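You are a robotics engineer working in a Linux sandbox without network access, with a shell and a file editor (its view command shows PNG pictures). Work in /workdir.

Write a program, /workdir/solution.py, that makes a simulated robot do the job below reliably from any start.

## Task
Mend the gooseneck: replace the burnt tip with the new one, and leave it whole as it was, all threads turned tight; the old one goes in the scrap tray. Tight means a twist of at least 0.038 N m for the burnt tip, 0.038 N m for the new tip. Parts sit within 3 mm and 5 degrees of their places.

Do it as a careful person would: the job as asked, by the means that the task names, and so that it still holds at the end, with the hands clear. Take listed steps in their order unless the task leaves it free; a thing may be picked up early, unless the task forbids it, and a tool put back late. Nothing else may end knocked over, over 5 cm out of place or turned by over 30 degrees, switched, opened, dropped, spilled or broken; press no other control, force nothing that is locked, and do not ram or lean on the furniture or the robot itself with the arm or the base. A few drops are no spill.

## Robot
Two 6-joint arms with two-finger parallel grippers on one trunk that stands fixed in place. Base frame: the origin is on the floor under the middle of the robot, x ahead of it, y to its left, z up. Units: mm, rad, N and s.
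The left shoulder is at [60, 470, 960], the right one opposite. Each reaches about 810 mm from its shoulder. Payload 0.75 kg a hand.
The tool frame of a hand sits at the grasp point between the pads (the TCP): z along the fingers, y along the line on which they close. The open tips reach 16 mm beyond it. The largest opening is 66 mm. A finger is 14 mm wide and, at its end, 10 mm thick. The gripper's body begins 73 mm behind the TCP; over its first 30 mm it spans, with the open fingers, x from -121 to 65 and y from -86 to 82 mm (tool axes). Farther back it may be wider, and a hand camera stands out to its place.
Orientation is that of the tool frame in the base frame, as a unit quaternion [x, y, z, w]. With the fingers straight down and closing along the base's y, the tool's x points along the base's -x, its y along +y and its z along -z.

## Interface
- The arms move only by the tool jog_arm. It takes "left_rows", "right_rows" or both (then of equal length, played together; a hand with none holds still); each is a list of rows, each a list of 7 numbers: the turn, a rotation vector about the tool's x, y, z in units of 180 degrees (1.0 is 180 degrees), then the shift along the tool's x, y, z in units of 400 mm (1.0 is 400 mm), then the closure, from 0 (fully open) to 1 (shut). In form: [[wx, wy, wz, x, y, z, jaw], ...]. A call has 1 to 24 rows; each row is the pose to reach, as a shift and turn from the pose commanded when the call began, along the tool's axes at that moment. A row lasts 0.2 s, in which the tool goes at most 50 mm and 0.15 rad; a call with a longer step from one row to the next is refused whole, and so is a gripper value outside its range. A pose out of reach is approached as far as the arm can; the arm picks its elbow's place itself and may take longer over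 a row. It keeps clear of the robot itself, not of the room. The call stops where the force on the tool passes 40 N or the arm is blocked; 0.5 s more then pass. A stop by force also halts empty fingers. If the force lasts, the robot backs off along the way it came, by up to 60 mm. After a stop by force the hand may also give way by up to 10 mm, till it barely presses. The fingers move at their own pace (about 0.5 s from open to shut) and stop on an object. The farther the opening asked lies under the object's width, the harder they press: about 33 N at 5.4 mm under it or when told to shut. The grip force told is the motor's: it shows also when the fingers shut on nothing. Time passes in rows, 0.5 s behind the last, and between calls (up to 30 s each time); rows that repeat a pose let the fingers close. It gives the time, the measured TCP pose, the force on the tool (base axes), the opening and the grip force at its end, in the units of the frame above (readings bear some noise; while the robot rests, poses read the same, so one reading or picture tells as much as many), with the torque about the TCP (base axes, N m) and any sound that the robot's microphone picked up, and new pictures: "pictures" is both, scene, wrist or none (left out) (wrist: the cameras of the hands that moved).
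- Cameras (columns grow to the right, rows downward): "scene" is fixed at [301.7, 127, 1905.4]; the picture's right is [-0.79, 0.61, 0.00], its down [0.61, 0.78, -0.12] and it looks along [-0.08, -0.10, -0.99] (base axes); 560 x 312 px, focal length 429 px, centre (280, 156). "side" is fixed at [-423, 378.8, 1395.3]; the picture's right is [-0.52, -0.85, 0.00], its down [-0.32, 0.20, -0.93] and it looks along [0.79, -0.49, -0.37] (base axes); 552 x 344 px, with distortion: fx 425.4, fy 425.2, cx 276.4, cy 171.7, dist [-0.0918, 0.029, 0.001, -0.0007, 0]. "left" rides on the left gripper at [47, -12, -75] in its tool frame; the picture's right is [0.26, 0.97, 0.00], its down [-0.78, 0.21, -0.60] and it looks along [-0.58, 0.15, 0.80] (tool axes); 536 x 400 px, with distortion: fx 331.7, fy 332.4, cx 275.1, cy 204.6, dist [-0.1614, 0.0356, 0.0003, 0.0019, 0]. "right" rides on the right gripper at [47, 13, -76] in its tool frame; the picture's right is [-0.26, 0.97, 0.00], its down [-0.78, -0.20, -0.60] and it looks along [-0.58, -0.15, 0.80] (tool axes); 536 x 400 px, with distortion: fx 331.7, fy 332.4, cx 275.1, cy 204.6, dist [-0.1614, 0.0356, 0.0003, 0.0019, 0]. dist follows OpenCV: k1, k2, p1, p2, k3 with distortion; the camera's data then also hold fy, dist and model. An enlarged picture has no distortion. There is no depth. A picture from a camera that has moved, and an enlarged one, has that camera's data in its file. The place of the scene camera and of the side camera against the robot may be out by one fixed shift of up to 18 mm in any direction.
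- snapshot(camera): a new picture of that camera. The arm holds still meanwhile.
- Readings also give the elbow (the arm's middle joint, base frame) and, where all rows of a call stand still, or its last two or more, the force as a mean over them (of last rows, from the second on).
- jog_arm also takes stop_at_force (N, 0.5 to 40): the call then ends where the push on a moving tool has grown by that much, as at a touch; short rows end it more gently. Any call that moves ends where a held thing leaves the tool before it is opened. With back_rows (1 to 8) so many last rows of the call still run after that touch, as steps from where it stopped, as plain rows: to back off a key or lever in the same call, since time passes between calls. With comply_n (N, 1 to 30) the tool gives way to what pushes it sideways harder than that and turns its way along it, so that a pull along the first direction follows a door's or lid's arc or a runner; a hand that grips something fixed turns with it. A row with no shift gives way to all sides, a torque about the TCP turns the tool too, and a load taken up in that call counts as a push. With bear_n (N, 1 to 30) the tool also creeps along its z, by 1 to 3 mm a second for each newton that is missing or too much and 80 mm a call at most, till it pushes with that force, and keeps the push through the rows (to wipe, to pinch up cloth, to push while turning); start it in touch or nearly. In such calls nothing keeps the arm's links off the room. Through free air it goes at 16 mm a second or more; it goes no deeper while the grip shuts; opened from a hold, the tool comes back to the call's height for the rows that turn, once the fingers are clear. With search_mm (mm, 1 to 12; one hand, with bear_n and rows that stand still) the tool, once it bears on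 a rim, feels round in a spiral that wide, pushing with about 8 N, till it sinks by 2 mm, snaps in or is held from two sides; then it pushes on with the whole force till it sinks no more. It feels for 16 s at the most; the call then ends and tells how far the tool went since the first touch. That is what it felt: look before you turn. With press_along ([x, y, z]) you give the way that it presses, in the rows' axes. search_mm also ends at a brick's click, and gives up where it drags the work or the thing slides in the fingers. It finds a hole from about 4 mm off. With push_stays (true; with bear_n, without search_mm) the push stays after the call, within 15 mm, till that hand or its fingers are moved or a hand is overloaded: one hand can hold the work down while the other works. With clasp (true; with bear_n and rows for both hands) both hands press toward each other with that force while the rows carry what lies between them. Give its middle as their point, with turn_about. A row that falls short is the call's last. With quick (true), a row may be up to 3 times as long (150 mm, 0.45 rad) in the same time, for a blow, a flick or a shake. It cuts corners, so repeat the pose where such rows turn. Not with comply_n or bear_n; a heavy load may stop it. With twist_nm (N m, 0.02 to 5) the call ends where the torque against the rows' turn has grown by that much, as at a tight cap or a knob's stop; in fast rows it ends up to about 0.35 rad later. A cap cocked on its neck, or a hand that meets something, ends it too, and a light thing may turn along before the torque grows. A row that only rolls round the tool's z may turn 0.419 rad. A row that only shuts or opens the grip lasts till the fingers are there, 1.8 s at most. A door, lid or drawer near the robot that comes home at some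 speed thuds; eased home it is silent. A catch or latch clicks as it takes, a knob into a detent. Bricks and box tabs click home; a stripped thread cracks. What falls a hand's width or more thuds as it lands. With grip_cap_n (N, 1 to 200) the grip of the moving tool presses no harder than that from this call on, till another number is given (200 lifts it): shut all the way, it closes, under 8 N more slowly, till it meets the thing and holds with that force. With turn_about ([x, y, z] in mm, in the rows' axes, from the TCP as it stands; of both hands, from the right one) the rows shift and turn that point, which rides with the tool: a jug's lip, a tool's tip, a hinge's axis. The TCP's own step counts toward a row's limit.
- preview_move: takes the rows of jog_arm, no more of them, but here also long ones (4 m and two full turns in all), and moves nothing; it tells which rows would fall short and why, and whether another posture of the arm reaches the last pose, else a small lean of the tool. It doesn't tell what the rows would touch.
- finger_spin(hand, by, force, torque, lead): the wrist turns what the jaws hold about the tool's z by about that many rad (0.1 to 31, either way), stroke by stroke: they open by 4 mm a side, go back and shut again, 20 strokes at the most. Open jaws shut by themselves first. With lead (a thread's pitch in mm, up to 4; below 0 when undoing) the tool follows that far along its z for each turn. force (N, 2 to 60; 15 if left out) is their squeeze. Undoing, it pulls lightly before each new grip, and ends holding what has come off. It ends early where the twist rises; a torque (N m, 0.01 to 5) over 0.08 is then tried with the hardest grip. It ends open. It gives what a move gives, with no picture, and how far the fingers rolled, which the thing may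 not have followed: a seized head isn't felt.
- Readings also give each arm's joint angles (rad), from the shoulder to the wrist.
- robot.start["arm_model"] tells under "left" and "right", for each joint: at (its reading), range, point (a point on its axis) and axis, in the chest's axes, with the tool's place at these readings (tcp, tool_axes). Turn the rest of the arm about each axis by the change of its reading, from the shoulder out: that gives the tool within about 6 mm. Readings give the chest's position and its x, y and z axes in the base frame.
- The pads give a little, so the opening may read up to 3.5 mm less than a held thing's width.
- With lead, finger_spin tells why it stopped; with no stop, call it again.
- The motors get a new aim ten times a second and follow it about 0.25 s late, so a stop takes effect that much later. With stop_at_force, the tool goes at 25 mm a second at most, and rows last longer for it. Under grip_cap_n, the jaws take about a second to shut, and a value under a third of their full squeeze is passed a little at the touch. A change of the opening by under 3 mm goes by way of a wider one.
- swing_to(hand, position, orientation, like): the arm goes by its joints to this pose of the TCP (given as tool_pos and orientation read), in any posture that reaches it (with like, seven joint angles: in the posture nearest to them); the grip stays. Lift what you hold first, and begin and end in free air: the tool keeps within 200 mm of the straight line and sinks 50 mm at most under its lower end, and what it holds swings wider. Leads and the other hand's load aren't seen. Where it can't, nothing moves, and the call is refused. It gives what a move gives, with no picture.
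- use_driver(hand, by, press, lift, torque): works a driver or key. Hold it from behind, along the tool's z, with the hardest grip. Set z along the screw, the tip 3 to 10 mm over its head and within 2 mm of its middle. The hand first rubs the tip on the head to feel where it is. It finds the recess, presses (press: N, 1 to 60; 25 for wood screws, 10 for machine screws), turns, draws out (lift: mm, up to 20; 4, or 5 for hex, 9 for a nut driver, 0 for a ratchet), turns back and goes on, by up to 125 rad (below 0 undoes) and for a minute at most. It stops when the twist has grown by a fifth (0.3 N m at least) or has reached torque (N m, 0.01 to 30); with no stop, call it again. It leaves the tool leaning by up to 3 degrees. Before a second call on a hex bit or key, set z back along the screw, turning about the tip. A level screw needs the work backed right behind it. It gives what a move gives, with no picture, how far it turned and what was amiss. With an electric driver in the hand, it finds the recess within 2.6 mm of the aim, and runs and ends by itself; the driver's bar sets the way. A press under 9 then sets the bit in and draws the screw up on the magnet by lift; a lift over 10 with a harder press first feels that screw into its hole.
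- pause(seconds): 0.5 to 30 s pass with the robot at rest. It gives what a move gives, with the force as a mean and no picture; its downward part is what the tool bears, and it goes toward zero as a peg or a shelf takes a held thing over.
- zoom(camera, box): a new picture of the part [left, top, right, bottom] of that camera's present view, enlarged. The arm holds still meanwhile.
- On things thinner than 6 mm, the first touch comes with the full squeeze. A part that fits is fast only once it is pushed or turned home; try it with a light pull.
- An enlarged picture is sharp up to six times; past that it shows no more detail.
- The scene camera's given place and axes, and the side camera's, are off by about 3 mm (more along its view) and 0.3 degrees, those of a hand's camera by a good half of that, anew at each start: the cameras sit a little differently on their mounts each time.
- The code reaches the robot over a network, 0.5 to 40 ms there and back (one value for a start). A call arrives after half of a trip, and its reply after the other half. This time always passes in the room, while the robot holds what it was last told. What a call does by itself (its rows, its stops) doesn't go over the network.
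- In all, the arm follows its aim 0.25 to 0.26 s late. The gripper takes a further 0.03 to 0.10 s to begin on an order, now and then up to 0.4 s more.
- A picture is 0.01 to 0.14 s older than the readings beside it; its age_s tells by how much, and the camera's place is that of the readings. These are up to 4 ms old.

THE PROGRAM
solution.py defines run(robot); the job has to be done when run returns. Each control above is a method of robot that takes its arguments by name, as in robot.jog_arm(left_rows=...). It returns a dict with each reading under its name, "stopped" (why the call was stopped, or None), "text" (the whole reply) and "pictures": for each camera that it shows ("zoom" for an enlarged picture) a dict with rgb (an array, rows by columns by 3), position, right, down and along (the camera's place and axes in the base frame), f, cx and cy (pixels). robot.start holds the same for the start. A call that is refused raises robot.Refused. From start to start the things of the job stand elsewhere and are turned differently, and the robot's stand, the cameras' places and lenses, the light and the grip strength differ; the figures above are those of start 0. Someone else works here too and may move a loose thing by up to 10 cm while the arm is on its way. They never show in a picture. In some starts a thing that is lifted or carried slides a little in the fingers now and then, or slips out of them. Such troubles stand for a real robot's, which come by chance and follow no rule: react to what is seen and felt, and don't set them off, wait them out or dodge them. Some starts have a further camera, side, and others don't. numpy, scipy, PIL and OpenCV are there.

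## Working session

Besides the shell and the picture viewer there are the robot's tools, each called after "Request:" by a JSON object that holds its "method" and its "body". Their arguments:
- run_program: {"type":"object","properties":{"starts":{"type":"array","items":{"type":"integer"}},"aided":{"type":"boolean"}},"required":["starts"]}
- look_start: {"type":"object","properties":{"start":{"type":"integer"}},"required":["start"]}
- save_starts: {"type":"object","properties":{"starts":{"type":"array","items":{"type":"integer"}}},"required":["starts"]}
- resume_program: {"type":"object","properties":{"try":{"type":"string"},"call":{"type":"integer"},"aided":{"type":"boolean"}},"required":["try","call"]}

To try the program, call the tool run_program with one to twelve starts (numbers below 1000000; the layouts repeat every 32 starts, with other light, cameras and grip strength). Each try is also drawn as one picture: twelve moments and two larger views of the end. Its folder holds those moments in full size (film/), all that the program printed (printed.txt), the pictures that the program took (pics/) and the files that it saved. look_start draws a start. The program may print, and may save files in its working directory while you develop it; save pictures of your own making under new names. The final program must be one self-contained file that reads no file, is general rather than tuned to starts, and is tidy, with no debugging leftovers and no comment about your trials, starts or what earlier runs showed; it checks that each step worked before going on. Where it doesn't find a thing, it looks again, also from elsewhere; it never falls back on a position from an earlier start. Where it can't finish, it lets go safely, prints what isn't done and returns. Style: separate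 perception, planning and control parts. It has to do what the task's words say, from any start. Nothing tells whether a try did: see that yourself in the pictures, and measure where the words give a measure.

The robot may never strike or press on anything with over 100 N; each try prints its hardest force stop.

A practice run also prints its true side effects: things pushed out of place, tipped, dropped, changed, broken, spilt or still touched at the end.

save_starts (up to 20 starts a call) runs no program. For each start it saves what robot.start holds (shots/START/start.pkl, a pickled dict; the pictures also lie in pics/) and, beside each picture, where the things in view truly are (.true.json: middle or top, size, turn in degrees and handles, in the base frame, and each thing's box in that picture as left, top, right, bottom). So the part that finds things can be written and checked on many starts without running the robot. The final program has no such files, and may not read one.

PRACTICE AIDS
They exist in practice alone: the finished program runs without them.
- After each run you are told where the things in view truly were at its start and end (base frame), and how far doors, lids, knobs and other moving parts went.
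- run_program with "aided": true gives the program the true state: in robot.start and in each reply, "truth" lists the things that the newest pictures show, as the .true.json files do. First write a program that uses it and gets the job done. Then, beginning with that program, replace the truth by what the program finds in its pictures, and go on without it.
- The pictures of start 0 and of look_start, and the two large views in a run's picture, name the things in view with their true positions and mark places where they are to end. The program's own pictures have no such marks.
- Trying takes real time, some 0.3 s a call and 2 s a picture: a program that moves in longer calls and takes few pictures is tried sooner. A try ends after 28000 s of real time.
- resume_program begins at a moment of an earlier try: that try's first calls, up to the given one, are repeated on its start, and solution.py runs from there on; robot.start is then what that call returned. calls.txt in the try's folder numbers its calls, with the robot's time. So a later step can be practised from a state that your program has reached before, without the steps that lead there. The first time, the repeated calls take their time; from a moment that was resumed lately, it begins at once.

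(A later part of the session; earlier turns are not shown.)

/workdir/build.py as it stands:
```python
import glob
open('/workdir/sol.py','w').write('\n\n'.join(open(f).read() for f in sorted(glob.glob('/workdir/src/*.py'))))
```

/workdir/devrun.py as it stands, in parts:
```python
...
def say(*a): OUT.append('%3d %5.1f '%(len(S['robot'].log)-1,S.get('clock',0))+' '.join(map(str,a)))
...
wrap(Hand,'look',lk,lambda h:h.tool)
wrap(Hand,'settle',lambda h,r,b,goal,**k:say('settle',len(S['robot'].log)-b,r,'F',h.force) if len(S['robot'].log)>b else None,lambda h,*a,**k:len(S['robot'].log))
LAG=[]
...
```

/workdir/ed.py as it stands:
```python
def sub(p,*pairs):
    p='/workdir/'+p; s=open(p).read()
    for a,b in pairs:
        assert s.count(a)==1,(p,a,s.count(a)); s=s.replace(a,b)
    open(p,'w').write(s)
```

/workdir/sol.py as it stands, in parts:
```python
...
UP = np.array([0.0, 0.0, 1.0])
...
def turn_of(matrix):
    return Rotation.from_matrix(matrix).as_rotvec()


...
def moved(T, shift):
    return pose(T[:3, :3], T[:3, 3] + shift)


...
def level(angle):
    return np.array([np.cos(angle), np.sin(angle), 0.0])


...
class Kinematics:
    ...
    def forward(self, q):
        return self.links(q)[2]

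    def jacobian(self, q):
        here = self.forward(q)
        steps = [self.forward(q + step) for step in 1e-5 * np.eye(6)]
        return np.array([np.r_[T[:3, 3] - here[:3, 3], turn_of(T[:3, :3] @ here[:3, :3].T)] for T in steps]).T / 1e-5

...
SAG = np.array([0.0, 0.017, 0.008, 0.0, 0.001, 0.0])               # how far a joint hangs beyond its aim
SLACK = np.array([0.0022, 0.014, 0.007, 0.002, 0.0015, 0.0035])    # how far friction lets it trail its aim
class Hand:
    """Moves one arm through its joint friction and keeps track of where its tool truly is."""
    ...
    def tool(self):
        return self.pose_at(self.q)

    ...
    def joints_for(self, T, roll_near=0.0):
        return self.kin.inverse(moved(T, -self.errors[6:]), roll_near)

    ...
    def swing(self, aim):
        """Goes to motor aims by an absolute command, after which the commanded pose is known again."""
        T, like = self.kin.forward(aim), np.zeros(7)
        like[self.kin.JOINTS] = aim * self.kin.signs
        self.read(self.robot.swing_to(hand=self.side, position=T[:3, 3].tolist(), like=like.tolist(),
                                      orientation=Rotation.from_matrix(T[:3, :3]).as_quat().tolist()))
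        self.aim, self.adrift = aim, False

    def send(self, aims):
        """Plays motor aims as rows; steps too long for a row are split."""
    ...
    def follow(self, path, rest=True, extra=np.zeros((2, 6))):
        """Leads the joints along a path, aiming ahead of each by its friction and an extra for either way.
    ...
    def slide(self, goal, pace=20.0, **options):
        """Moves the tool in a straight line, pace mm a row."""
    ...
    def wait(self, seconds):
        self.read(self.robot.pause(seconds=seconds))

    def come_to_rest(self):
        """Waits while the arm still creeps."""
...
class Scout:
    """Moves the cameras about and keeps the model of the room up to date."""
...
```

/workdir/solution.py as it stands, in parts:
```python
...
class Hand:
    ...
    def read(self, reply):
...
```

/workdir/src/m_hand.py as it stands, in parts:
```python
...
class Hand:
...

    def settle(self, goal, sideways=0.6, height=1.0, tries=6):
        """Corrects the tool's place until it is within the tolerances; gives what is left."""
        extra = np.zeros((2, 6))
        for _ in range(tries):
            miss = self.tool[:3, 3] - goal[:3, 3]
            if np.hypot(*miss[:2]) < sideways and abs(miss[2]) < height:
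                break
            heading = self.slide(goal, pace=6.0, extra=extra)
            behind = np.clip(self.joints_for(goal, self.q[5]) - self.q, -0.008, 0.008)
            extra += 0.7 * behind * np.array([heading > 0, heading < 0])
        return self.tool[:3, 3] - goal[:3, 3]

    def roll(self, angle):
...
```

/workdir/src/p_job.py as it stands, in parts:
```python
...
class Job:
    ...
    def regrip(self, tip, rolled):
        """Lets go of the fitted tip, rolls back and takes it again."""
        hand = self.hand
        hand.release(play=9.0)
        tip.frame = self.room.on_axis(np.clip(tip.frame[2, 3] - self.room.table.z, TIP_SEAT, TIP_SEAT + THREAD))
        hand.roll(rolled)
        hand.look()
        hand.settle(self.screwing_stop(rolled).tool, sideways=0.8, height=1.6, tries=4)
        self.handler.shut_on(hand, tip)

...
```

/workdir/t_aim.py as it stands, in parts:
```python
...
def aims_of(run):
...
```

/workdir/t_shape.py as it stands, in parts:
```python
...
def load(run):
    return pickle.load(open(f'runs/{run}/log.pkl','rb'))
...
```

```bash
cd /workdir; cat > exp_step.py <<'E'
import sys; sys.path.insert(0,'/workdir')
from sol import *
np.set_printoptions(precision=1,suppress=True,linewidth=200)
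def run(robot):
    sc=Scout(robot); h=[x for x in sc.hands if x.side=='left'][0] if hasattr(sc,'hands') and sc.hands else Hand(robot,'left',None)
    out=[]
    for bend in (0.33,0.6):
        q0=np.array([-0.8,0.55,h.kin.straight+bend,0,0,0]); q0[1]=0.5-0.5*(bend-0.33); q0[4]=np.pi-q0[1]-q0[2]
        out.append('pose %s %s straight %.2f len %s'%(h.kin.forward(q0)[:3,3],q0,h.kin.straight,(h.kin.upper,h.kin.fore,h.kin.hand)))
        h.swing(q0-SAG); h.come_to_rest(); a0=h.aim.copy()
        def go(d,n=1):
            h.send([a0+np.array([0,d[0],d[1],0,d[2],0])*1e-3]*n); r=(h.reading-a0-SAG)[[1,2,4]]*1e3
            h.wait(1.0); r2=(h.reading-a0-SAG)[[1,2,4]]*1e3
            out.append('aim %s read %s then %s'%(d,r,r2))
        go((0,0,0))
        for e in (5,10,15,20,25,20,10,0,-10,-20,0): go((0,e,0))
        for w in (3,6,9,0,-3,-6,0): go((0,0,w))
        for s in (-10,-20,-30,-40,-20,0,10,20,30,0): go((s,0,0))
        for n in (10,20,30,0,-20,0): go((-n/2,n,-n/2))
    open('exp.txt','w').write('\n'.join(out))
E
grep -n "class Scout" -A22 src/n_scout.py; printf "import sys; sys.path.insert(0,'/workdir')\nfrom exp_step import run\n" > solution.py
```

```text
8:class Scout:
9-    """Moves the cameras about and keeps the model of the room up to date."""
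10-
11-    def __init__(self, robot):
12-        self.robot = robot
13-        self.scene = View(robot.start["pictures"]["scene"])
14-        self.scene_gains = white_balance(robot.start["pictures"]["scene"])
15-        self.table = find_table(self.scene, AHEAD)
16-        self.hands = [Hand(robot, side, self.table) for side in ("left", "right")]
17-        self.room = self.first_overview = None
18-
19-    def other(self, hand):
20-        return self.hands[1 - self.hands.index(hand)]
21-
22-    def holder(self, part):
23-        return next((hand for hand in self.hands if hand.held is part), None)
24-
25-    def travel(self, hand, joints):
26-        load = hand.held and hand.held.shape.surface(hand.hold, step=8.0)
27-        hand.follow(Planner(hand, self.room).route(joints, load) if self.room else [joints])
28-
29-    def park(self):
30-        for hand in self.hands:
```

Request:
{"method": "run_program", "body": {"starts": [0], "aided": true}}

```text
start 0: the program ran to its end; ended at 164 s after 145 calls; force stops 0; side effects: none; picture: runs/040_start0/film.png
truly, at the start (base frame, mm): new tip middle [254.0, 51.0, 868.0], turned -151.0 degrees; push-on nozzle middle [350.0, 0.0, 975.0], turned -90.0 degrees; scrap top [374.0, 188.0, 854.0], turned -68.0 degrees; scrap tray middle [374.0, 188.0, 862.0], turned -68.0 degrees; steel test strip middle [575.0, 300.0, 853.0], turned -95.0 degrees; wire brush middle [560.0, 50.0, 870.0], turned -85.0 degrees
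truly, at the end (base frame, mm): new tip middle [254.0, 51.0, 868.0], turned -151.0 degrees; push-on nozzle middle [350.0, 0.0, 975.0], turned -90.0 degrees; scrap top [374.0, 188.0, 854.0], turned -68.0 degrees; scrap tray middle [374.0, 188.0, 862.0], turned -68.0 degrees; wire brush middle [560.0, 50.0, 870.0], turned -85.0 degrees; steel test strip middle [575.0, 300.0, 853.0], turned -95.0 degrees; torch trigger middle [739.0, 165.0, 903.0], slid to -0.0 (shut 0.0, open 3.0)
truly, parts that move: torch trigger slides from 0 (shut) to 3 (open) mm: -0 at the start, -0 to -0 on the way, -0 at the end
```

```bash
cd /workdir; cp sol.py solution.py; cat runs/040_start0/exp.txt
```

```text
pose [ 375.3  145.3 1150.4] [-0.8  0.5  0.5  0.   2.1  0. ] straight 0.20 len (np.float64(305.84038320666554), np.float64(300.01509962000245), np.float64(199.81724149832516))
aim (0, 0, 0) read [-10.    3.   -0.6] then [-10.    1.    1.4]
aim (0, 5, 0) read [-8.   1.   1.4] then [-8.  -1.   1.4]
aim (0, 10, 0) read [-6.   1.  -0.6] then [-6.  -1.   1.4]
aim (0, 15, 0) read [-4.  22.  -8.6] then [-6.  22.  -8.6]
aim (0, 20, 0) read [-4.  27.  -8.6] then [-6.  27.  -8.6]
aim (0, 25, 0) read [-6.  31.  -8.6] then [-6.  33.  -8.6]
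aim (0, 20, 0) read [-3.  13.   5.4] then [-3.  12.   6.4]
aim (0, 10, 0) read [-3.  12.   3.4] then [-3.  10.   3.4]
aim (0, 0, 0) read [-3.   8.  -3.6] then [-3.   6.  -3.6]
aim (0, -10, 0) read [-3.  -2.  -3.6] then [-3.  -1.  -5.6]
aim (0, -20, 0) read [ -4.  -15.   -0.6] then [ -3.  -13.   -5.6]
aim (0, 0, 0) read [  1.  -16.    8.4] then [  1.  -15.    8.4]
aim (0, 0, 3) read [ 1.  -9.   5.4] then [ 1.  -9.   5.4]
aim (0, 0, 6) read [ 1.  -4.   3.4] then [ 1.  -2.   3.4]
aim (0, 0, 9) read [ 1.  -1.  12.4] then [ 1.  -2.  12.4]
aim (0, 0, 0) read [ 1.  -4.  -0.6] then [ 1.  -2.  -1.6]
aim (0, 0, -3) read [ 1.  -2.  -1.6] then [ 1.  -1.  -1.6]
aim (0, 0, -6) read [-1.  -1.  -1.6] then [-1.  -2.  -1.6]
aim (0, 0, 0) read [ 1.   3.  -5.6] then [ 1.   3.  -5.6]
aim (-10, 0, 0) read [-1.  -2.   3.4] then [-1.   1.  -1.6]
aim (-20, 0, 0) read [-10.    3.   -3.6] then [-11.    3.   -3.6]
aim (-30, 0, 0) read [-17.    1.   -0.6] then [-18.    1.   -0.6]
aim (-40, 0, 0) read [-25.    1.    1.4] then [-32.    5.   -0.6]
aim (-20, 0, 0) read [-32.    8.   -3.6] then [-32.    6.   -3.6]
aim (0, 0, 0) read [-24.   13.   -8.6] then [-22.   13.  -10.6]
aim (10, 0, 0) read [-13.   17.  -12.6] then [-13.   19.  -12.6]
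aim (20, 0, 0) read [ 3.  12.  -8.6] then [ 3.  13.  -8.6]
aim (30, 0, 0) read [22.   3.  -0.6] then [22.   1.   1.4]
aim (0, 0, 0) read [ 25.  -18.   12.4] then [ 24.  -18.   12.4]
aim (-5.0, 10, -5.0) read [ 22.  -16.   10.4] then [ 22.  -15.    8.4]
aim (-10.0, 20, -10.0) read [ 20.  -15.    8.4] then [ 20.  -15.    8.4]
aim (-15.0, 30, -15.0) read [10.   6.  -1.6] then [10.   8.  -1.6]
aim (0.0, 0, 0.0) read [  6.  -16.   10.4] then [  8.  -22.   13.4]
aim (10.0, -20, 10.0) read [  8.  -23.   13.4] then [  8.  -23.   15.4]
aim (0.0, 0, 0.0) read [  8.  -25.   15.4] then [  8.  -23.   15.4]
pose [ 365.   155.9 1138.7] [-0.8  0.4  0.8  0.   2.   0. ] straight 0.20 len (np.float64(305.84038320666554), np.float64(300.01509962000245), np.float64(199.81724149832516))
aim (0, 0, 0) read [ 19.  -16.   10.4] then [ 19.  -16.   10.4]
aim (0, 5, 0) read [12.  -2.   2.4] then [12.  -0.   2.4]
aim (0, 10, 0) read [10.   9.  -4.6] then [ 9.  10.  -4.6]
aim (0, 15, 0) read [ 9.  10.  -1.6] then [ 9.  10.  -1.6]
aim (0, 20, 0) read [ 9.  16.  -1.6] then [ 7.  19.  -3.6]
aim (0, 25, 0) read [ 7.  19.  -3.6] then [ 7.  21.  -3.6]
aim (0, 20, 0) read [ 7.  17.   3.4] then [ 7.  16.   3.4]
aim (0, 10, 0) read [5.  3.  7.4] then [5.  2.  7.4]
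aim (0, 0, 0) read [ 5.  -7.   9.4] then [ 5.  -7.   5.4]
aim (0, -10, 0) read [  5.  -16.    5.4] then [  5.  -18.    7.4]
aim (0, -20, 0) read [  5.  -26.    7.4] then [  5.  -28.    7.4]
aim (0, 0, 0) read [  5.  -11.    5.4] then [ 5.  -9.   3.4]
aim (0, 0, 3) read [ 5.  -9.   3.4] then [ 5.  -7.   3.4]
aim (0, 0, 6) read [ 5.   5.  -1.6] then [ 3.   7.  -3.6]
aim (0, 0, 9) read [3.  7.  3.4] then [3.  7.  3.4]
aim (0, 0, 0) read [ 3.  -0.   5.4] then [ 3.  -2.   5.4]
aim (0, 0, -3) read [ 3.  -2.   5.4] then [ 3.  -2.   5.4]
aim (0, 0, -6) read [ 3.  -2.   2.4] then [ 3.  -2.   0.4]
aim (0, 0, 0) read [ 3.  -2.   0.4] then [ 2.  -4.   0.4]
aim (-10, 0, 0) read [ 2.  -4.   2.4] then [ 2.  -4.   2.4]
aim (-20, 0, 0) read [-2.  -4.   2.4] then [-5.  -4.   2.4]
aim (-30, 0, 0) read [-11.   -4.    3.4] then [-16.   -4.    3.4]
aim (-40, 0, 0) read [-23.   -4.    3.4] then [-25.   -4.    3.4]
aim (-20, 0, 0) read [-25.   -0.   -3.6] then [-25.   -0.   -1.6]
aim (0, 0, 0) read [-16.    5.   -4.6] then [-16.    7.   -6.6]
aim (10, 0, 0) read [-5.   7.  -4.6] then [-5.   7.  -4.6]
aim (20, 0, 0) read [ 2.   7.  -6.6] then [ 5.   7.  -6.6]
aim (30, 0, 0) read [15.   7.  -3.6] then [15.   7.  -3.6]
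aim (0, 0, 0) read [ 5.   5.  -3.6] then [ 5.   7.  -3.6]
aim (-5.0, 10, -5.0) read [ 3.   7.  -3.6] then [ 3.   7.  -3.6]
aim (-10.0, 20, -10.0) read [ -2.   21.  -10.6] then [ -2.   23.  -11.6]
aim (-15.0, 30, -15.0) read [ -4.   23.  -11.6] then [ -4.   23.  -11.6]
aim (0.0, 0, 0.0) read [-4.  16.  -8.6] then [-4.  12.  -6.6]
aim (10.0, -20, 10.0) read [-5.  -2.   2.4] then [-4.  -4.   2.4]
aim (0.0, 0, 0.0) read [-4.  -2.   2.4] then [-4.  -2.   2.4]
```

```bash
cd /workdir; cat > exp_step.py <<'E'
import sys; sys.path.insert(0,'/workdir')
from sol import *
import pickle
np.set_printoptions(precision=1,suppress=True,linewidth=200)
def miss6(h,goal): return np.r_[goal[:3,3]-h.tool[:3,3],turn_of(goal[:3,:3]@h.tool[:3,:3].T)]
def spare(h,goal,W=10):
    w=np.array([1,1,1,W,W,W]); J=h.kin.jacobian(h.q); J[:,1]=0; m=miss6(h,goal)
    d=np.linalg.lstsq(J*w[:,None],m*w,rcond=None)[0]
    return h.q+d,np.linalg.norm((m-J@d)[3:])
def done(h,goal,s,z):
    m=h.tool[:3,3]-goal[:3,3]; return np.hypot(*m[:2])<s and abs(m[2])<z
def A(h,goal,T,s,z):
    extra=np.zeros((2,6))
    for _ in range(6):
        if done(h,goal,s,z): break
        heading=h.slide(goal,pace=6.0,extra=extra); T.append(miss6(h,goal))
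        behind=np.clip(h.joints_for(goal,h.q[5])-h.q,-0.008,0.008)
        extra+=0.7*behind*np.array([heading>0,heading<0])
def B(h,goal,T,s,z):
    extra=np.zeros((2,6))
    for _ in range(6):
        if done(h,goal,s,z): break
        q,tilt=spare(h,goal)
        if tilt>0.025: q=h.joints_for(goal,h.q[5])
        heading=h.follow([q],extra=extra); T.append(miss6(h,goal))
        behind=np.clip(q-h.q,-0.008,0.008)
        extra+=0.7*behind*np.array([heading>0,heading<0])
def C(h,goal,T,s,z):
    "integrates without going back to rest"
    first=True
    for _ in range(8):
        if done(h,goal,s,z): break
        q,tilt=spare(h,goal); d=q-h.q
        if first: aim=q-h.errors[:6]-SAG+0.7*np.sign(d)*SLACK*(abs(d)>0.0008)
        else: aim=h.aim+0.8*d
        h.send([aim,aim]); T.append(miss6(h,goal)); first=False
    if not first: h.follow([h.q],rest=False)
def run(robot):
    sc=Scout(robot); h=sc.hands[0]; R=[]
    for reach in (546,525,430):
        rng=np.random.default_rng(reach)
        P=h.kin.shoulder+reach*level(-0.6 if reach>500 else -0.3); P[2]=1000
        q0=np.array([-0.6 if reach>500 else -0.3,0.7,0.6,0,np.pi-1.3-(0.04 if reach>540 else 0),0]); T0=h.kin.forward(q0); T0[:3,3]=P
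        q0=h.joints_for(T0); h.swing(h.joints_for(moved(T0,30*UP))-SAG); h.come_to_rest()
        for k in range(12):
            off=np.r_[rng.normal(0,1.2,2),6 if k%2 else rng.normal(0,3)]
            for name,f in (('A',A),('B',B),('C',C)):
                h.slide(moved(T0,off+25*UP),pace=12.); h.slide(moved(T0,off),pace=10.); h.come_to_rest()
                T=[miss6(h,T0)]; f(h,T0,T,0.6,1.0); h.wait(1.0); T.append(miss6(h,T0))
                R.append((reach,h.kin.bend(q0),name,np.array(T)))
    pickle.dump(R,open('exp.pkl','wb'))
E
cat > exp_eval.py <<'E'
import pickle,sys,glob,numpy as np
R=[r for f in sorted(glob.glob('runs/%s*/exp.pkl'%sys.argv[1])) for r in pickle.load(open(f,'rb'))]
for reach in sorted({r[0] for r in R}):
    for name in sorted({r[2] for r in R}):
        L=[r for r in R if r[0]==reach and r[2]==name]; end=np.array([r[3][-1] for r in L]); n=np.array([len(r[3])-2 for r in L])
        low=np.array([r[3][1:,2].max() for r in L]); xy=np.hypot(end[:,0],end[:,1])
        print(reach,'bend %.2f'%L[0][1],name,'n',len(L),'calls %.1f'%n.mean(),'xy mean %.2f max %.2f'%(xy.mean(),xy.max()),'z mean %.2f max %.2f'%(abs(end[:,2]).mean(),abs(end[:,2]).max()),'below mean %.1f max %.1f'%(low.mean(),low.max()),'tilt mean %.0f max %.0f'%(1e3*np.linalg.norm(end[:,3:5],axis=1).mean(),1e3*np.linalg.norm(end[:,3:5],axis=1).max()))
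E
printf "import sys; sys.path.insert(0,'/workdir')\nfrom exp_step import run\n" > solution.py
```

```text
(no output)
```

Request:
{"method": "run_program", "body": {"starts": [0,32], "aided": true}}

```text
start 0: the program ran to its end; ended at 1246 s after 969 calls; force stops 0; side effects: none; picture: runs/041_start0/film.png
truly, at the start (base frame, mm): new tip middle [254.0, 51.0, 868.0], turned -151.0 degrees; push-on nozzle middle [350.0, 0.0, 975.0], turned -90.0 degrees; scrap top [374.0, 188.0, 854.0], turned -68.0 degrees; scrap tray middle [374.0, 188.0, 862.0], turned -68.0 degrees; steel test strip middle [575.0, 300.0, 853.0], turned -95.0 degrees; wire brush middle [560.0, 50.0, 870.0], turned -85.0 degrees
truly, at the end (base frame, mm): new tip middle [254.0, 51.0, 868.0], turned -151.0 degrees; push-on nozzle middle [350.0, 0.0, 975.0], turned -90.0 degrees; scrap top [374.0, 188.0, 854.0], turned -68.0 degrees; steel test strip middle [575.0, 300.0, 853.0], turned -95.0 degrees; steel test strip middle [580.0, 460.0, 853.0], turned -87.0 degrees; scrap tray middle [374.0, 188.0, 862.0], turned -68.0 degrees; torch trigger middle [739.0, 165.0, 903.0], slid to -0.0 (shut 0.0, open 3.0); welding torch middle [849.0, 267.0, 877.0], turned -30.0 degrees; wire brush middle [560.0, 50.0, 870.0], turned -85.0 degrees; gas nozzle middle [813.0, 472.0, 877.0], turned -30.0 degrees
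truly, parts that move: torch trigger slides from 0 (shut) to 3 (open) mm: -0 at the start, -0 to -0 on the way, -0 at the end

start 32: the program ran to its end; ended at 1347 s after 1061 calls; force stops 0; side effects: none; picture: runs/041_start32/film.png
truly, at the start (base frame, mm): new tip middle [254.0, 51.0, 868.0], turned -151.0 degrees; push-on nozzle middle [350.0, 0.0, 975.0], turned -90.0 degrees; burnt tip middle [350.0, 0.0, 986.0], turned -90.0 degrees; scrap top [374.0, 188.0, 854.0], turned -68.0 degrees; scrap tray middle [374.0, 188.0, 862.0], turned -68.0 degrees; wire brush middle [560.0, 50.0, 870.0], turned -85.0 degrees; steel test strip middle [575.0, 300.0, 853.0], turned -95.0 degrees
truly, at the end (base frame, mm): new tip middle [254.0, 51.0, 868.0], turned -151.0 degrees; push-on nozzle middle [350.0, 0.0, 975.0], turned -90.0 degrees; burnt tip middle [350.0, 0.0, 986.0], turned -90.0 degrees; scrap top [374.0, 188.0, 854.0], turned -68.0 degrees; steel test strip middle [575.0, 300.0, 853.0], turned -95.0 degrees; steel test strip middle [580.0, 460.0, 853.0], turned -87.0 degrees; scrap tray middle [374.0, 188.0, 862.0], turned -68.0 degrees; torch trigger middle [739.0, 165.0, 903.0], slid to -0.0 (shut 0.0, open 3.0); welding torch middle [849.0, 267.0, 877.0], turned -30.0 degrees; wire brush middle [560.0, 50.0, 870.0], turned -85.0 degrees; gas nozzle middle [813.0, 472.0, 877.0], turned -30.0 degrees
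truly, parts that move: torch trigger slides from 0 (shut) to 3 (open) mm: -0 at the start, -0 to -0 on the way, -0 at the end
```

```bash
cd /workdir; cp sol.py solution.py; python3 exp_eval.py 041
```

```text
430 bend 1.24 A n 24 calls 3.6 xy mean 0.53 max 1.42 z mean 0.61 max 1.91 below mean 0.6 max 3.4 tilt mean 2 max 5
430 bend 1.24 B n 24 calls 3.8 xy mean 0.55 max 1.42 z mean 0.60 max 1.97 below mean 0.3 max 2.1 tilt mean 7 max 17
430 bend 1.24 C n 24 calls 4.5 xy mean 0.71 max 2.06 z mean 0.73 max 1.97 below mean 0.5 max 2.3 tilt mean 7 max 17
525 bend 0.62 A n 24 calls 4.3 xy mean 0.46 max 1.20 z mean 1.22 max 5.95 below mean 3.7 max 6.5 tilt mean 3 max 8
525 bend 0.62 B n 24 calls 3.4 xy mean 0.50 max 1.17 z mean 0.98 max 4.84 below mean 2.3 max 6.9 tilt mean 8 max 21
525 bend 0.62 C n 24 calls 5.4 xy mean 0.73 max 1.68 z mean 1.51 max 6.74 below mean 3.4 max 6.7 tilt mean 8 max 21
546 bend 0.47 A n 24 calls 4.9 xy mean 0.58 max 2.15 z mean 1.36 max 4.65 below mean 4.1 max 8.1 tilt mean 3 max 7
546 bend 0.47 B n 24 calls 4.2 xy mean 0.41 max 1.34 z mean 0.76 max 2.81 below mean 2.1 max 5.8 tilt mean 7 max 20
546 bend 0.47 C n 24 calls 6.8 xy mean 0.82 max 1.60 z mean 2.33 max 8.16 below mean 3.9 max 8.2 tilt mean 10 max 22
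```

```bash
cd /workdir; python3 - <<'E'
import pickle,glob,numpy as np
from sol import level
R=[r for f in sorted(glob.glob('runs/041*/exp.pkl')) for r in pickle.load(open(f,'rb'))]
for name in 'B':
  for reach in (546,):
    print(name,reach)
    for r in R:
        if r[0]==reach and r[2]==name:
            T=-r[3]; u=level(-0.6); v=np.array([-u[1],u[0],0])
            print('  '.join('%4.1f,%4.1f,%4.1f|'%(t[:3]@u,t[:3]@v,t[2]) for t in T))
E
python3 - <<'E'
import numpy as np,glob
from t_aim import *
D=[]
for run in ['039_start285','039_start288','039_start287','037_start200','037_start281','037_start207','037_start279']:
    prev=None
    for k,s,qs,r,rep in aims_of(run):
        D.append(np.r_[qs[-1][2]-0.2,(r-qs[-1]-SAG)*1e3,len(qs)])
D=np.array(D)
for lo,hi in ((0.2,.45),(.45,.6),(.6,.8),(.8,1.1),(1.1,1.5),(1.5,2.5)):
    a=D[(D[:,0]>lo)&(D[:,0]<hi)&(abs(D[:,1:7]).max(1)<60)]
    X=np.c_[a[:,2],a[:,3],np.ones(len(a))]; w=np.linalg.lstsq(X,a[:,5],rcond=None)[0]
    print(lo,hi,len(a),'mean',a[:,1:7].mean(0).round(1),'sd',a[:,1:7].std(0).round(1),'e4~',w.round(2),'res %.1f'%(a[:,5]-X@w).std())
E
```

```text
B 546
-0.6, 0.4,-6.9|   0.4, 0.4, 0.6|  -0.0, 0.4, 0.6|
-1.5, 0.1, 3.1|  -1.2, 0.1,-0.8|   0.4, 0.6,-1.6|  -0.2, 0.6,-2.8|   0.2,-0.4, 1.3|  -0.2,-0.4,-2.8|   1.5, 0.6, 1.1|   1.2, 0.6, 0.5|
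-0.3, 0.0,-8.9|   0.3, 0.0, 1.7|  -0.6, 0.0,-0.1|  -0.6, 0.0,-0.1|  -0.3, 0.0, 0.5|   0.1, 0.0, 0.0|
 1.5, 2.0, 1.3|   0.9,-0.7, 1.0|  -0.5,-0.7, 0.9|   0.0, 0.4,-2.2|   0.8,-0.6,-1.3|   1.4,-0.6,-0.1|   0.2, 0.4,-1.9|   0.1, 0.4,-0.8|
 2.4, 0.9,-6.2|  -0.5, 0.4, 0.5|  -0.0,-0.0,-0.6|  -0.0,-0.0,-0.6|
 0.9, 0.4, 0.5|  -0.6, 0.4,-1.0|  -0.6, 0.0,-1.0|   0.8, 0.0,-1.0|   0.7,-0.0,-0.7|   1.3,-0.4, 0.5|  -0.6,-0.4,-1.0|  -0.2,-0.4,-1.0|
 0.3,-1.5,-6.6|   0.2,-0.5, 3.2|  -0.7, 0.6,-0.4|  -0.1, 0.6,-0.4|   0.9,-0.6, 1.7|  -0.2, 0.0,-2.2|  -0.4, 0.0,-0.1|  -0.4, 0.0,-0.1|
 0.6, 2.0, 0.3|  -0.4,-0.7,-0.6|   1.0,-1.1, 1.5|  -0.4, 0.5,-0.6|   0.9, 0.5,-3.2|   0.3, 0.2,-1.2|   1.1,-0.5,-1.7|   0.7,-0.5,-1.2|
-0.4, 0.5,-6.2|   0.7, 0.5, 1.6|  -0.5, 0.0,-0.9|  -0.5, 0.0,-0.9|
 0.3,-4.3, 1.6|  -0.0,-0.5, 3.1|  -0.2,-0.5, 3.1|  -0.0, 0.5,-3.9|  -0.4, 0.2,-0.1|  -0.0, 0.2,-0.6|
 1.0,-0.4,-8.8|  -0.6, 0.6,-0.4|   0.4, 0.6,-1.5|   0.4, 0.6,-1.5|  -0.0,-0.4,-2.4|   0.8, 0.4,-2.4|   0.4, 0.4, 0.6|   0.1, 0.4,-0.0|
-1.7, 3.1, 2.4|   0.4, 0.4,-0.5|   0.4, 0.4,-0.5|
-0.6,-0.4,-4.0|  -0.3, 0.4,-1.3|   0.2,-0.4,-0.4|  -0.2,-0.4,-0.4|
 0.1, 0.9,-1.9|   0.8, 0.5,-3.4|  -0.2, 0.9,-1.4|   0.4, 0.2,-1.3|   0.0, 0.0,-0.4|   0.0, 0.0,-1.3|
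-0.8,-0.4,-10.9|   0.2,-0.4, 0.6|  -0.1,-0.4, 0.0|
 1.6, 0.9, 0.1|   0.4, 0.4,-1.7|   0.6,-0.6,-2.0|   0.3,-0.6,-2.6|   0.0,-0.4, 2.7|   0.4,-0.0, 0.6|   0.2, 0.2, 0.0|
 0.5, 0.5,-0.7|   0.8, 0.0, 1.1|   0.6, 0.0, 1.4|  -0.2,-0.4,-5.8|  -1.1,-0.0,-2.9|  -0.7, 0.4,-2.8|   0.2, 0.4,-1.0|  -0.1, 0.4,-1.6|
-1.1, 0.4, 0.7|  -1.1,-0.4,-2.6|  -0.0, 0.4,-2.0|   0.1, 0.4,-2.6|   0.3, 0.0,-2.6|   0.3,-0.4, 7.5|   0.3,-0.4, 2.7|   0.3,-0.4, 2.7|
 0.5,-1.1,-7.3|   0.2, 0.5,-3.1|   0.7,-0.0,-2.8|  -0.2, 0.0,-0.2|  -0.6, 0.0, 1.0|
 1.8, 2.7,-2.2|  -1.1,-0.7, 0.9|   0.6, 0.0, 2.5|  -1.7, 0.0,-2.9|  -0.0, 0.4,-0.2|  -0.4, 0.4,-0.2|
 0.4,-0.4,-3.0|   1.1, 0.0, 5.1|   0.7,-0.4, 4.1|  -0.2, 0.6,-1.7|   0.6, 0.4, 1.2|  -1.0,-0.4,-2.7|   0.3, 0.0, 0.4|   0.3,-0.0, 0.1|
 1.4,-3.3, 0.8|  -0.6, 0.2, 0.2|  -0.2, 0.5, 0.2|   0.2, 0.5, 0.2|
-0.2,-0.4,-3.5|  -0.0, 0.2,-2.0|   0.3, 0.9,-4.5|  -0.1, 0.5, 5.2|   0.4, 0.0, 2.6|  -0.6,-0.0,-1.6|   0.3,-0.0,-1.0|  -0.1,-0.0, 1.1|
-0.9, 3.8, 0.3|  -0.2, 0.9, 0.9|  -0.4, 0.9, 3.6|  -0.8,-0.7,-0.2|   1.9, 0.5,-0.7|   0.5, 0.9,-3.7|   0.2, 0.2, 3.4|  -0.1, 0.2, 2.8|
0.2 0.45 438 mean [ 0.   0.5  5.5  0.1 -2.9 -2. ] sd [ 1.4  8.2 10.2  1.9  7.   5.2] e4~ [ 0.06 -0.61  0.36] res 2.8
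0.45 0.6 79 mean [ 0.2  2.3  1.3  0.1 -0.7 -0.7] sd [ 1.6  7.3 10.2  2.2  5.8  2.6] e4~ [-0.2  -0.59  0.58] res 2.7
0.6 0.8 342 mean [-0.3  2.1  1.6  0.2 -1.4 -3. ] sd [1.4 6.  6.1 1.9 4.3 5.3] e4~ [-0.03 -0.53 -0.47] res 2.9
0.8 1.1 297 mean [-0.3  0.2  0.  -0.5 -0.1 -1.7] sd [1.5 7.5 6.4 2.3 4.2 4.4] e4~ [-0.04 -0.51 -0.11] res 2.6
1.1 1.5 310 mean [-0.3 -1.5  0.5  0.  -0.3 -2. ] sd [2.1 6.4 5.4 2.2 3.9 4.9] e4~ [-0.03 -0.5  -0.08] res 2.7
1.5 2.5 38 mean [ 0.  -2.2  0.3 -0.2  2.   0. ] sd [1.4 4.5 3.3 3.1 2.8 2.9] e4~ [ 0.03 -0.38  2.15] res 2.4
```

```bash
cd /workdir; python3 - <<'E'
s=open('exp_step.py').read()
s=s[:s.index('def A(')]+'''
def G(use_spare,cap,rows=None):
    def f(h,goal,T,s,z):
        extra=np.zeros((2,6))
        for k in range(10):
            if done(h,goal,s*(1+.2*k),z*(1+.2*k)): break
            q,tilt=spare(h,goal)
            if tilt>0.025 or not use_spare: q=h.joints_for(goal,h.q[5])
            heading=h.follow([q],extra=extra); T.append(miss6(h,goal))
            behind=np.clip(q-h.q,-0.008,0.008)
            extra=np.minimum(extra+0.7*behind*np.array([heading>0,heading<0]),[[cap],[1]]); extra=np.maximum(extra,[[-1],[-cap]])
    return f
def run(robot):
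    sc=Scout(robot); h=sc.hands[0]; R=[]
    for reach in (552,535):
        rng=np.random.default_rng(reach)
        P=h.kin.shoulder+reach*level(-0.6); P[2]=1000
        q0=np.array([-0.6,0.7,0.6,0,np.pi-1.3-(0.04 if reach>540 else 0),0]); T0=h.kin.forward(q0); T0[:3,3]=P
        q0=h.joints_for(T0); h.swing(h.joints_for(moved(T0,30*UP))-SAG); h.come_to_rest()
        for k in range(12):
            off=np.r_[rng.normal(0,1.2,2),6 if k%2 else rng.normal(0,3)]
            for name,f in (('A cap',G(0,0.008)),('B cap',G(1,0.008)),('B',G(1,1))):
                h.follow([h.joints_for(moved(T0,off+d*UP)) for d in (15,25,25,15,7,0)]); h.wait(0.5)
                T=[miss6(h,T0)]; f(h,T0,T,0.6,1.0); h.wait(1.0); T.append(miss6(h,T0))
                R.append((reach,h.kin.bend(q0),name,np.array(T)))
    pickle.dump(R,open('exp.pkl','wb'))
'''
open('exp_step.py','w').write(s)
E
printf "import sys; sys.path.insert(0,'/workdir')\nfrom exp_step import run\n" > solution.py
```

```text
(no output)
```

Request:
{"method": "run_program", "body": {"starts": [64,96], "aided": true}}

```text
start 64: the program ran to its end; ended at 690 s after 472 calls; force stops 0; side effects: none; picture: runs/042_start64/film.png
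truly, at the start (base frame, mm): new tip middle [254.0, 51.0, 868.0], turned -151.0 degrees; push-on nozzle middle [350.0, 0.0, 975.0], turned -90.0 degrees; burnt tip middle [350.0, 0.0, 986.0], turned -90.0 degrees; scrap top [374.0, 188.0, 854.0], turned -68.0 degrees; scrap tray middle [374.0, 188.0, 862.0], turned -68.0 degrees; wire brush middle [560.0, 50.0, 870.0], turned -85.0 degrees; steel test strip middle [575.0, 300.0, 853.0], turned -95.0 degrees
truly, at the end (base frame, mm): new tip middle [254.0, 51.0, 868.0], turned -151.0 degrees; push-on nozzle middle [350.0, 0.0, 975.0], turned -90.0 degrees; burnt tip middle [350.0, 0.0, 986.0], turned -90.0 degrees; scrap top [374.0, 188.0, 854.0], turned -68.0 degrees; scrap tray middle [374.0, 188.0, 862.0], turned -68.0 degrees; wire brush middle [560.0, 50.0, 870.0], turned -85.0 degrees; steel test strip middle [575.0, 300.0, 853.0], turned -95.0 degrees; torch trigger middle [739.0, 165.0, 903.0], slid to -0.0 (shut 0.0, open 3.0); welding torch middle [849.0, 267.0, 877.0], turned -30.0 degrees; steel test strip middle [580.0, 460.0, 853.0], turned -87.0 degrees
truly, parts that move: torch trigger slides from 0 (shut) to 3 (open) mm: -0 at the start, -0 to -0 on the way, -0 at the end

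start 96: the program ran to its end; ended at 633 s after 428 calls; force stops 0; side effects: none; picture: runs/042_start96/film.png
truly, at the start (base frame, mm): new tip middle [254.0, 51.0, 868.0], turned -151.0 degrees; push-on nozzle middle [350.0, 0.0, 975.0], turned -90.0 degrees; scrap top [374.0, 188.0, 854.0], turned -68.0 degrees; scrap tray middle [374.0, 188.0, 862.0], turned -68.0 degrees; wire brush middle [560.0, 50.0, 870.0], turned -85.0 degrees; steel test strip middle [575.0, 300.0, 853.0], turned -95.0 degrees
truly, at the end (base frame, mm): new tip middle [254.0, 51.0, 868.0], turned -151.0 degrees; push-on nozzle middle [350.0, 0.0, 975.0], turned -90.0 degrees; scrap top [374.0, 188.0, 854.0], turned -68.0 degrees; scrap tray middle [374.0, 188.0, 862.0], turned -68.0 degrees; wire brush middle [560.0, 50.0, 870.0], turned -85.0 degrees; steel test strip middle [575.0, 300.0, 853.0], turned -95.0 degrees; torch trigger middle [739.0, 165.0, 903.0], slid to -0.0 (shut 0.0, open 3.0); welding torch middle [849.0, 267.0, 877.0], turned -30.0 degrees; steel test strip middle [580.0, 460.0, 853.0], turned -87.0 degrees
truly, parts that move: torch trigger slides from 0 (shut) to 3 (open) mm: -0 at the start, -0 to -0 on the way, -0 at the end
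```

```bash
cd /workdir; cp sol.py solution.py; python3 exp_eval.py 042
```

```text
535 bend 0.51 A cap n 24 calls 3.9 xy mean 0.48 max 0.82 z mean 0.86 max 2.38 below mean 4.4 max 9.7 tilt mean 3 max 5
535 bend 0.51 B n 24 calls 2.7 xy mean 0.53 max 0.94 z mean 0.66 max 2.19 below mean 1.5 max 4.4 tilt mean 10 max 19
535 bend 0.51 B cap n 24 calls 2.3 xy mean 0.45 max 0.93 z mean 0.86 max 2.15 below mean 2.0 max 8.1 tilt mean 8 max 18
552 bend 0.39 A cap n 24 calls 3.4 xy mean 0.51 max 0.88 z mean 0.78 max 1.87 below mean 4.6 max 10.0 tilt mean 3 max 5
552 bend 0.39 B n 24 calls 2.9 xy mean 0.50 max 0.91 z mean 0.89 max 2.24 below mean 3.2 max 9.2 tilt mean 7 max 17
552 bend 0.39 B cap n 24 calls 3.5 xy mean 0.51 max 0.81 z mean 1.52 max 5.55 below mean 3.2 max 9.3 tilt mean 6 max 18
```

```bash
cd /workdir; python3 - <<'E'
from ed import sub
sub('src/m_hand.py',
('''    def settle(self, goal, sideways=0.6, height=1.0, tries=6):
        """Corrects the tool's place until it is within the tolerances; gives what is left."""
        extra = np.zeros((2, 6))
        for _ in range(tries):
            miss = self.tool[:3, 3] - goal[:3, 3]
            if np.hypot(*miss[:2]) < sideways and abs(miss[2]) < height:
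                break
            heading = self.slide(goal, pace=6.0, extra=extra)
            behind = np.clip(self.joints_for(goal, self.q[5]) - self.q, -0.008, 0.008)
            extra += 0.7 * behind * np.array([heading > 0, heading < 0])
        return self.tool[:3, 3] - goal[:3, 3]
''','''    def settle(self, goal, sideways=0.6, height=1.0, tries=12):
        """Corrects the tool's place until it is within the tolerances.

        Sticking joints move in jumps, so the tolerances widen from try to try: a fair result is kept.
        """
        extra = np.zeros((2, 6))
        for widening in 1 + 0.18 * np.arange(tries):
            miss = self.tool[:3, 3] - goal[:3, 3]
            if np.hypot(*miss[:2]) < widening * sideways and abs(miss[2]) < widening * height:
                break
            heading = self.slide(goal, pace=6.0, extra=extra)
            behind = np.clip(self.joints_for(goal, self.q[5]) - self.q, -0.008, 0.008)
            extra = np.clip(extra + 0.7 * behind * np.array([heading > 0, heading < 0]), -0.01, 0.01)
'''))
sub('src/p_job.py',('''sideways=0.8, height=1.6, tries=4)''','''sideways=0.8, height=1.4)'''))
sub('devrun.py',("say('settle',len(S['robot'].log)-b,r,'F',h.force)","say('settle',len(S['robot'].log)-b,h.tool[:3,3]-goal[:3,3],'F',h.force)"))
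E
grep -n "settle(" src/*.py; python3 build.py; cp old/stub.py solution.py; cat src/l_plan.py
```

```text
src/m_hand.py:170:    def settle(self, goal, sideways=0.6, height=1.0, tries=12):
src/p_job.py:23:        hand.settle(moved(tool, way), sideways=3.0, height=10.0)
src/p_job.py:26:        hand.settle(tool)
src/p_job.py:79:        hand.settle(moved(tool, 3 * UP), sideways=1.5, height=1.5)
src/p_job.py:161:        hand.settle(at(70), sideways=1.0, height=3.0)
src/p_job.py:165:            hand.settle(at(39), sideways=0.5, height=2.0)
src/p_job.py:173:        hand.settle(at(20), sideways=0.5, height=3.0, tries=3)
src/p_job.py:196:        hand.settle(moved(stop.tool, 6 * UP), sideways=1.0, height=2.0)
src/p_job.py:212:        hand.settle(stop.hover, sideways=3.0, height=10.0)
src/p_job.py:215:        hand.settle(stop.tool)
src/p_job.py:225:        hand.settle(self.screwing_stop(rolled).tool, sideways=0.8, height=1.4)
src/p_job.py:321:            hand.settle(at(2.5), sideways=0.5, height=1.5)
# ======================================================================================================
# Planning: views, grasps, places and routes
# ======================================================================================================

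PAD, FINGER_END = 6.0, 16.0            # middle of the pads and end of the fingers along the tool's z
FULL_OPENING = 66.0
PLAY = 16.0                            # how much wider than a part the fingers open
ROLL = 2.85                            # the wrist's roll to either side
STRIDE = np.array([0.065, 0.065, 0.08, 0.1, 0.1, 0.12])        # of the joints in one row
SPIN_ANGLES = np.radians(np.arange(-180, 180, 15))
SPINS = np.array([pose(R) for R in about(2, SPIN_ANGLES)])
ACROSS = about(1, np.pi + np.radians(np.arange(-140, 141, 5)))      # turns of the tool against a part
END_TO_END = about(0, np.radians([-90, 90]))


@dataclass(eq=False)
class Style:
    """A way to take a part."""
    turns: np.ndarray
    along: float = 0.0                 # shift along the part, as a share of its length
    aside: float = 0.0                 # shift along the tool's x
    floor: float = 0.6                 # least height of the fingers' ends over the ground
    play: float = PLAY

    @property
    def cost(self):
        return abs(self.along) + (abs(self.aside) + self.floor - 0.6) / 20 + (PLAY - self.play) / 30


PLAIN_GRASP = [Style(ACROSS)]
CRAMPED_GRASPS = ([Style(ACROSS, along, 0.0, floor, play)
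                   for along in (0.0, -0.23, 0.17) for floor in (0.6, 8.8) for play in (PLAY, 6.0)]
                  + [Style(END_TO_END, aside=aside, play=8.0) for aside in (0.0, -3.5, 3.5)])


@lru_cache
def hand_points(opening):
    """Points on a hand's surface in the tool frame, and the gap that each must keep."""
    points = []
    for back in (0, 4, 9, 15, 22, 30, 39, 49, 61, 74, 88):
        x = np.linspace(min(-7.0, -1.3 - 0.41 * back), 7.5 + 0.2 * back, 3 + back // 25)
        y = opening / 2 + np.linspace(0, max(10.0, 1.4 + 0.484 * back), 2 + back // 25)
        points += [grid(x, side * y, FINGER_END - back) for side in (-1, 1)]
    for low, high in (((-32, -86, -110), (32, 86, -73)), ((0, -35, -110), (65, 35, -73)),
                      ((-121, -28, -135), (0, 28, -85))):
        block = grid(*(np.linspace(a, b, int((b - a) / 13) + 2) for a, b in zip(low, high)))
        points.append(block[((block == low) | (block == high)).any(1)])
    points = np.concatenate(points)
    return points, np.interp(FINGER_END - points[:, 2], (0, 15, 60, 89), (0.3, 1.5, 4.0, 5.0))


@dataclass
class Stop:
    """A pose for the tool, and the pose in free air from which it is reached."""
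    cost: float
    tool: np.ndarray
    hover: np.ndarray
    joints: np.ndarray                 # at the hover pose
    opening: float = None


def cheapest(options, build):
    """The cheapest Stop built from (least cost, ...) options, or None."""
    best = None
    for cost, *option in sorted(options, key=lambda option: option[0]):
        if best and cost >= best.cost:
            break
        stop = build(*option)
        if stop and (not best or cost + stop.cost < best.cost):
            best = replace(stop, cost=cost + stop.cost)
    return best


class Planner:
    """Plans for one hand among the present obstacles."""

    def __init__(self, hand, room, *ignored):
        self.hand, self.room, self.obstacles = hand, room, room.obstacles(*ignored)

    def clearance(self, q, opening, load=None):
        """The least gap to spare round arm and hand, and round the points of a load in the tool frame."""
        elbow, wrist, tool = self.hand.links(q)
        points, gaps = hand_points(round(opening))
        if load is not None:
            points, gaps = np.r_[points, load], np.r_[gaps, np.zeros(len(load))]
        arm = np.r_[np.linspace(elbow, wrist, 16), np.linspace(wrist, apply(tool, [0, 0, -125]), 5)]
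        points, gaps = np.r_[apply(tool, points), arm], np.r_[gaps, np.full(len(arm), 46.0)]
        low = points[:, 2] - gaps < self.room.table.z + 190
        return (self.obstacles.distance(points[low]) - gaps[low]).min(initial=30.0)

    def stop(self, tool, way, opening, load=None):
        """A Stop if the tool can go straight between this pose and one that is shifted by way."""
        hand, gaps, q = self.hand, [], np.zeros(6)
        for share in (0, 0.12, 0.4, 0.7, 1):
            q = hand.joints_for(moved(tool, share * way), q[5])
            gaps.append(self.clearance(q, opening, load if share > 0.2 else None) if hand.kin.comfortable(q) else -1)
            if gaps[-1] < 3 * share:
                return None
        strain = max(0.7 - hand.kin.bend(q), 0) + 0.03 * abs(q[5]) + 0.1 * abs(q[3])
        return Stop(strain + 0.12 * max(5 - min(gaps[1:]), 0), tool, moved(tool, way), q, opening)

    def place(self, part, hold, frames, keep_turn=False):
        """The best Stop that brings the held part to one of the (cost, frame) options, turned about its axis."""
        options = []
        for cost, frame in frames:
            tools = frame @ SPINS @ inverse(hold)
            lean = np.arccos(np.clip(-tools[:, 2, 2], -1, 1))
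            costs = cost + 0.5 * lean + keep_turn * abs(SPIN_ANGLES)
            options += list(zip(costs[lean < 1.1], tools[lean < 1.1]))
        return cheapest(options, lambda tool: self.stop(tool, part.lift * UP, part.span(hold) + PLAY))

    def grasp_poses(self, part, style):
        """The grasps of a style that get a part between the pads: number of turn and spin, tool pose, opening."""
        frame = part.frame if lean_of(part.frame) < 0.1 else axis_frame(part.frame[:3, 3], part.frame[:3, 2])
        floor = style.floor + min(self.obstacles.ground(part.middle), part.shape.surface(frame)[:, 2].min())
        opening, by_ends = part.span(style.turns[0].T) + style.play, style.turns is END_TO_END
        height = part.shape.length / 2 if by_ends else part.grip_height + style.along * part.shape.length
        point, ends = apply(frame, height * UP), grid([-7, 7.5], [-opening / 2, opening / 2], FINGER_END)
        if opening > FULL_OPENING or floor > point[2] - 2.5:
            return
        for tilt, turned in enumerate(style.turns):
            for spin, R in enumerate(frame[:3, :3] @ SPINS[:, :3, :3] @ turned):
                if R[2, 2] < -0.5 and abs(R[2, 1]) < 0.15:
                    tool = pose(R, point - R @ [style.aside, 0, PAD])
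                    tool = moved(tool, max(floor - apply(tool, ends)[:, 2].min(), 0) * UP)
                    if not by_ends or abs(apply(inverse(tool), point)[0]) < 4.5:
                        yield tilt, spin, tool, opening

    def grasp(self, part, use, keep_turn=False, styles=PLAIN_GRASP):
        """The best Stop for a grasp from which use(hold) finds a way on."""
        options, onward, surface = [], {}, part.shape.surface(part.frame, step=8.0)
        for style in styles:
            for tilt, spin, tool, opening in self.grasp_poses(part, style):
                kind, lean = (style, tilt, spin * keep_turn), np.pi - lean_of(tool)
                options.append((style.cost + lean, kind, tool, part.lift * UP, opening))
                if lean > 0.5:
                    slant = part.lift * (0.7 * UP - unit(tool[:3, 2] * [1, 1, 0]))
                    options.append((style.cost + lean + 0.3, kind, tool, slant, opening))

        def build(kind, tool, way, opening):
            stop = onward.get(kind, True) and self.stop(tool, way, opening, apply(inverse(tool), surface))
            if stop and kind not in onward:
                onward[kind] = use(inverse(tool) @ part.frame)
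            if not stop or not onward[kind]:
                return None
            unseen = self.unseen(stop.hover @ self.hand.mount, part.axis_points())
            return replace(stop, cost=stop.cost + onward[kind].cost + unseen)

        return cheapest(options, build)

    def unseen(self, camera, points):
        """The share of the points that are hidden from a camera pose or lie at the edge of its view."""
        at_edge = unit(points - camera[:3, 3]) @ camera[:3, 2] < np.cos(0.5)
        return self.obstacles.blocks(camera[:3, 3], points) + at_edge.mean()

    def upright(self, position, most_lean):
        """A tool pose pointing down, leaning outward no more than the reach needs; None beyond most_lean degrees."""
        outward = about(2, np.arctan2(*(position - self.hand.shoulder)[1::-1]))
        tools = (pose(outward @ about(1, np.pi - np.radians(lean)), position) for lean in np.arange(0, most_lean, 0.5))
        return next((T for T in tools if self.hand.kin.bend(self.hand.joints_for(T)) > 0.33), None)

    def on_axis(self, height, most_lean, rolled=0.0):
        """A Stop with the tool at a height on the gooseneck's axis and the wrist rolled by an angle."""
        position, roll = self.room.on_axis(height)[:3, 3], pose(about(2, rolled + self.hand.errors[5]))
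        above, hover = self.upright(position + 12 * UP, most_lean), self.upright(position + 42 * UP, 20)
        if above is None or hover is None:
            raise Trouble("the gooseneck is out of reach")
        return Stop(0.0, moved(above, -12 * UP) @ roll, hover @ roll, self.hand.joints_for(hover @ roll, rolled))

    def way_up(self):
        """A tool pose straight above the present one that is clear of everything, as far as the arm reaches."""
        hand = self.hand
        load = hand.held and hand.held.shape.surface(hand.hold, step=8.0)
        for rise in range(0, 110, 10):
            tool = moved(hand.tool, rise * UP)
            q = hand.joints_for(tool, hand.q[5])
            if self.clearance(q, hand.opening, load) > 15 or hand.kin.bend(q) < 0.15:
                break
        return tool

    def view(self, points, others, screens):
        """Joint angles for a clear look at the points, from another side than the given eyes."""
        hand, target, options = self.hand, points.mean(0), []
        for azimuth, lean, distance in grid(np.radians(range(0, 360, 20)), [-0.15, 0.1, 0.35], [210, 270, 340, 420]):
            R = about(2, azimuth) @ about(1, np.pi - lean)
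            along = R @ hand.mount[:3, 2]
            alike = max((along @ unit(target - eye) for eye in others), default=0.0)
            tool = pose(R, target - distance * along - R @ hand.mount[:3, 3])
            options.append((distance / 400 + abs(lean) * 0.3 + 4 * max(alike - 0.65, 0), tool))

        def build(tool):
            q = hand.joints_for(tool)
            near_body = tool[0, 3] < hand.shoulder[0] + 125
            if near_body or not hand.kin.comfortable(q) or self.clearance(q, FULL_OPENING) < 25:
                return None
            hidden = screens.blocks((tool @ hand.mount)[:3, 3], points)
            return Stop(3 * hidden + 0.1 * abs(q - hand.q).max(), tool, tool, q)

        best = cheapest(options, build)
        return best and best.joints

    def route(self, goal, load):
        """Joint angles along a way to the goal that lifts the hand as far as the obstacles ask."""
        hand = self.hand

        def raised(q):
            ways = [q]
            for rise in (50, 110, 170):
                higher = hand.joints_for(moved(hand.pose_at(q), rise * UP), q[5])
                ways.append(higher if hand.kin.comfortable(higher) else ways[-1] - [0, 0.12, 0, 0, 0, 0])
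            return ways

        opening = hand.opening
        wanted = min(15.0, self.clearance(hand.q, opening, load) - 2, self.clearance(goal, opening, load) - 2)
        outs, ins, tried = raised(hand.q), raised(goal), []
        for out, into in sorted(np.ndindex(4, 4), key=sum):
            corners = outs[:out + 1] + ins[into::-1]
            path = np.concatenate([np.linspace(a, b, int((abs(b - a) / STRIDE).max()) + 2)[1:]
                                   for a, b in zip(corners, corners[1:])])
            between = np.concatenate([np.linspace(a, b, 4)[1:] for a, b in zip([hand.q, *path], path)])
            tried.append((min(self.clearance(q, opening, load) for q in between), path))
            if tried[-1][0] >= wanted:
                break
        gap, path = max(tried, key=lambda option: option[0])
        if gap < min(wanted, 0):
            raise Trouble("there is no clear way for the arm")
        return list(path)
```

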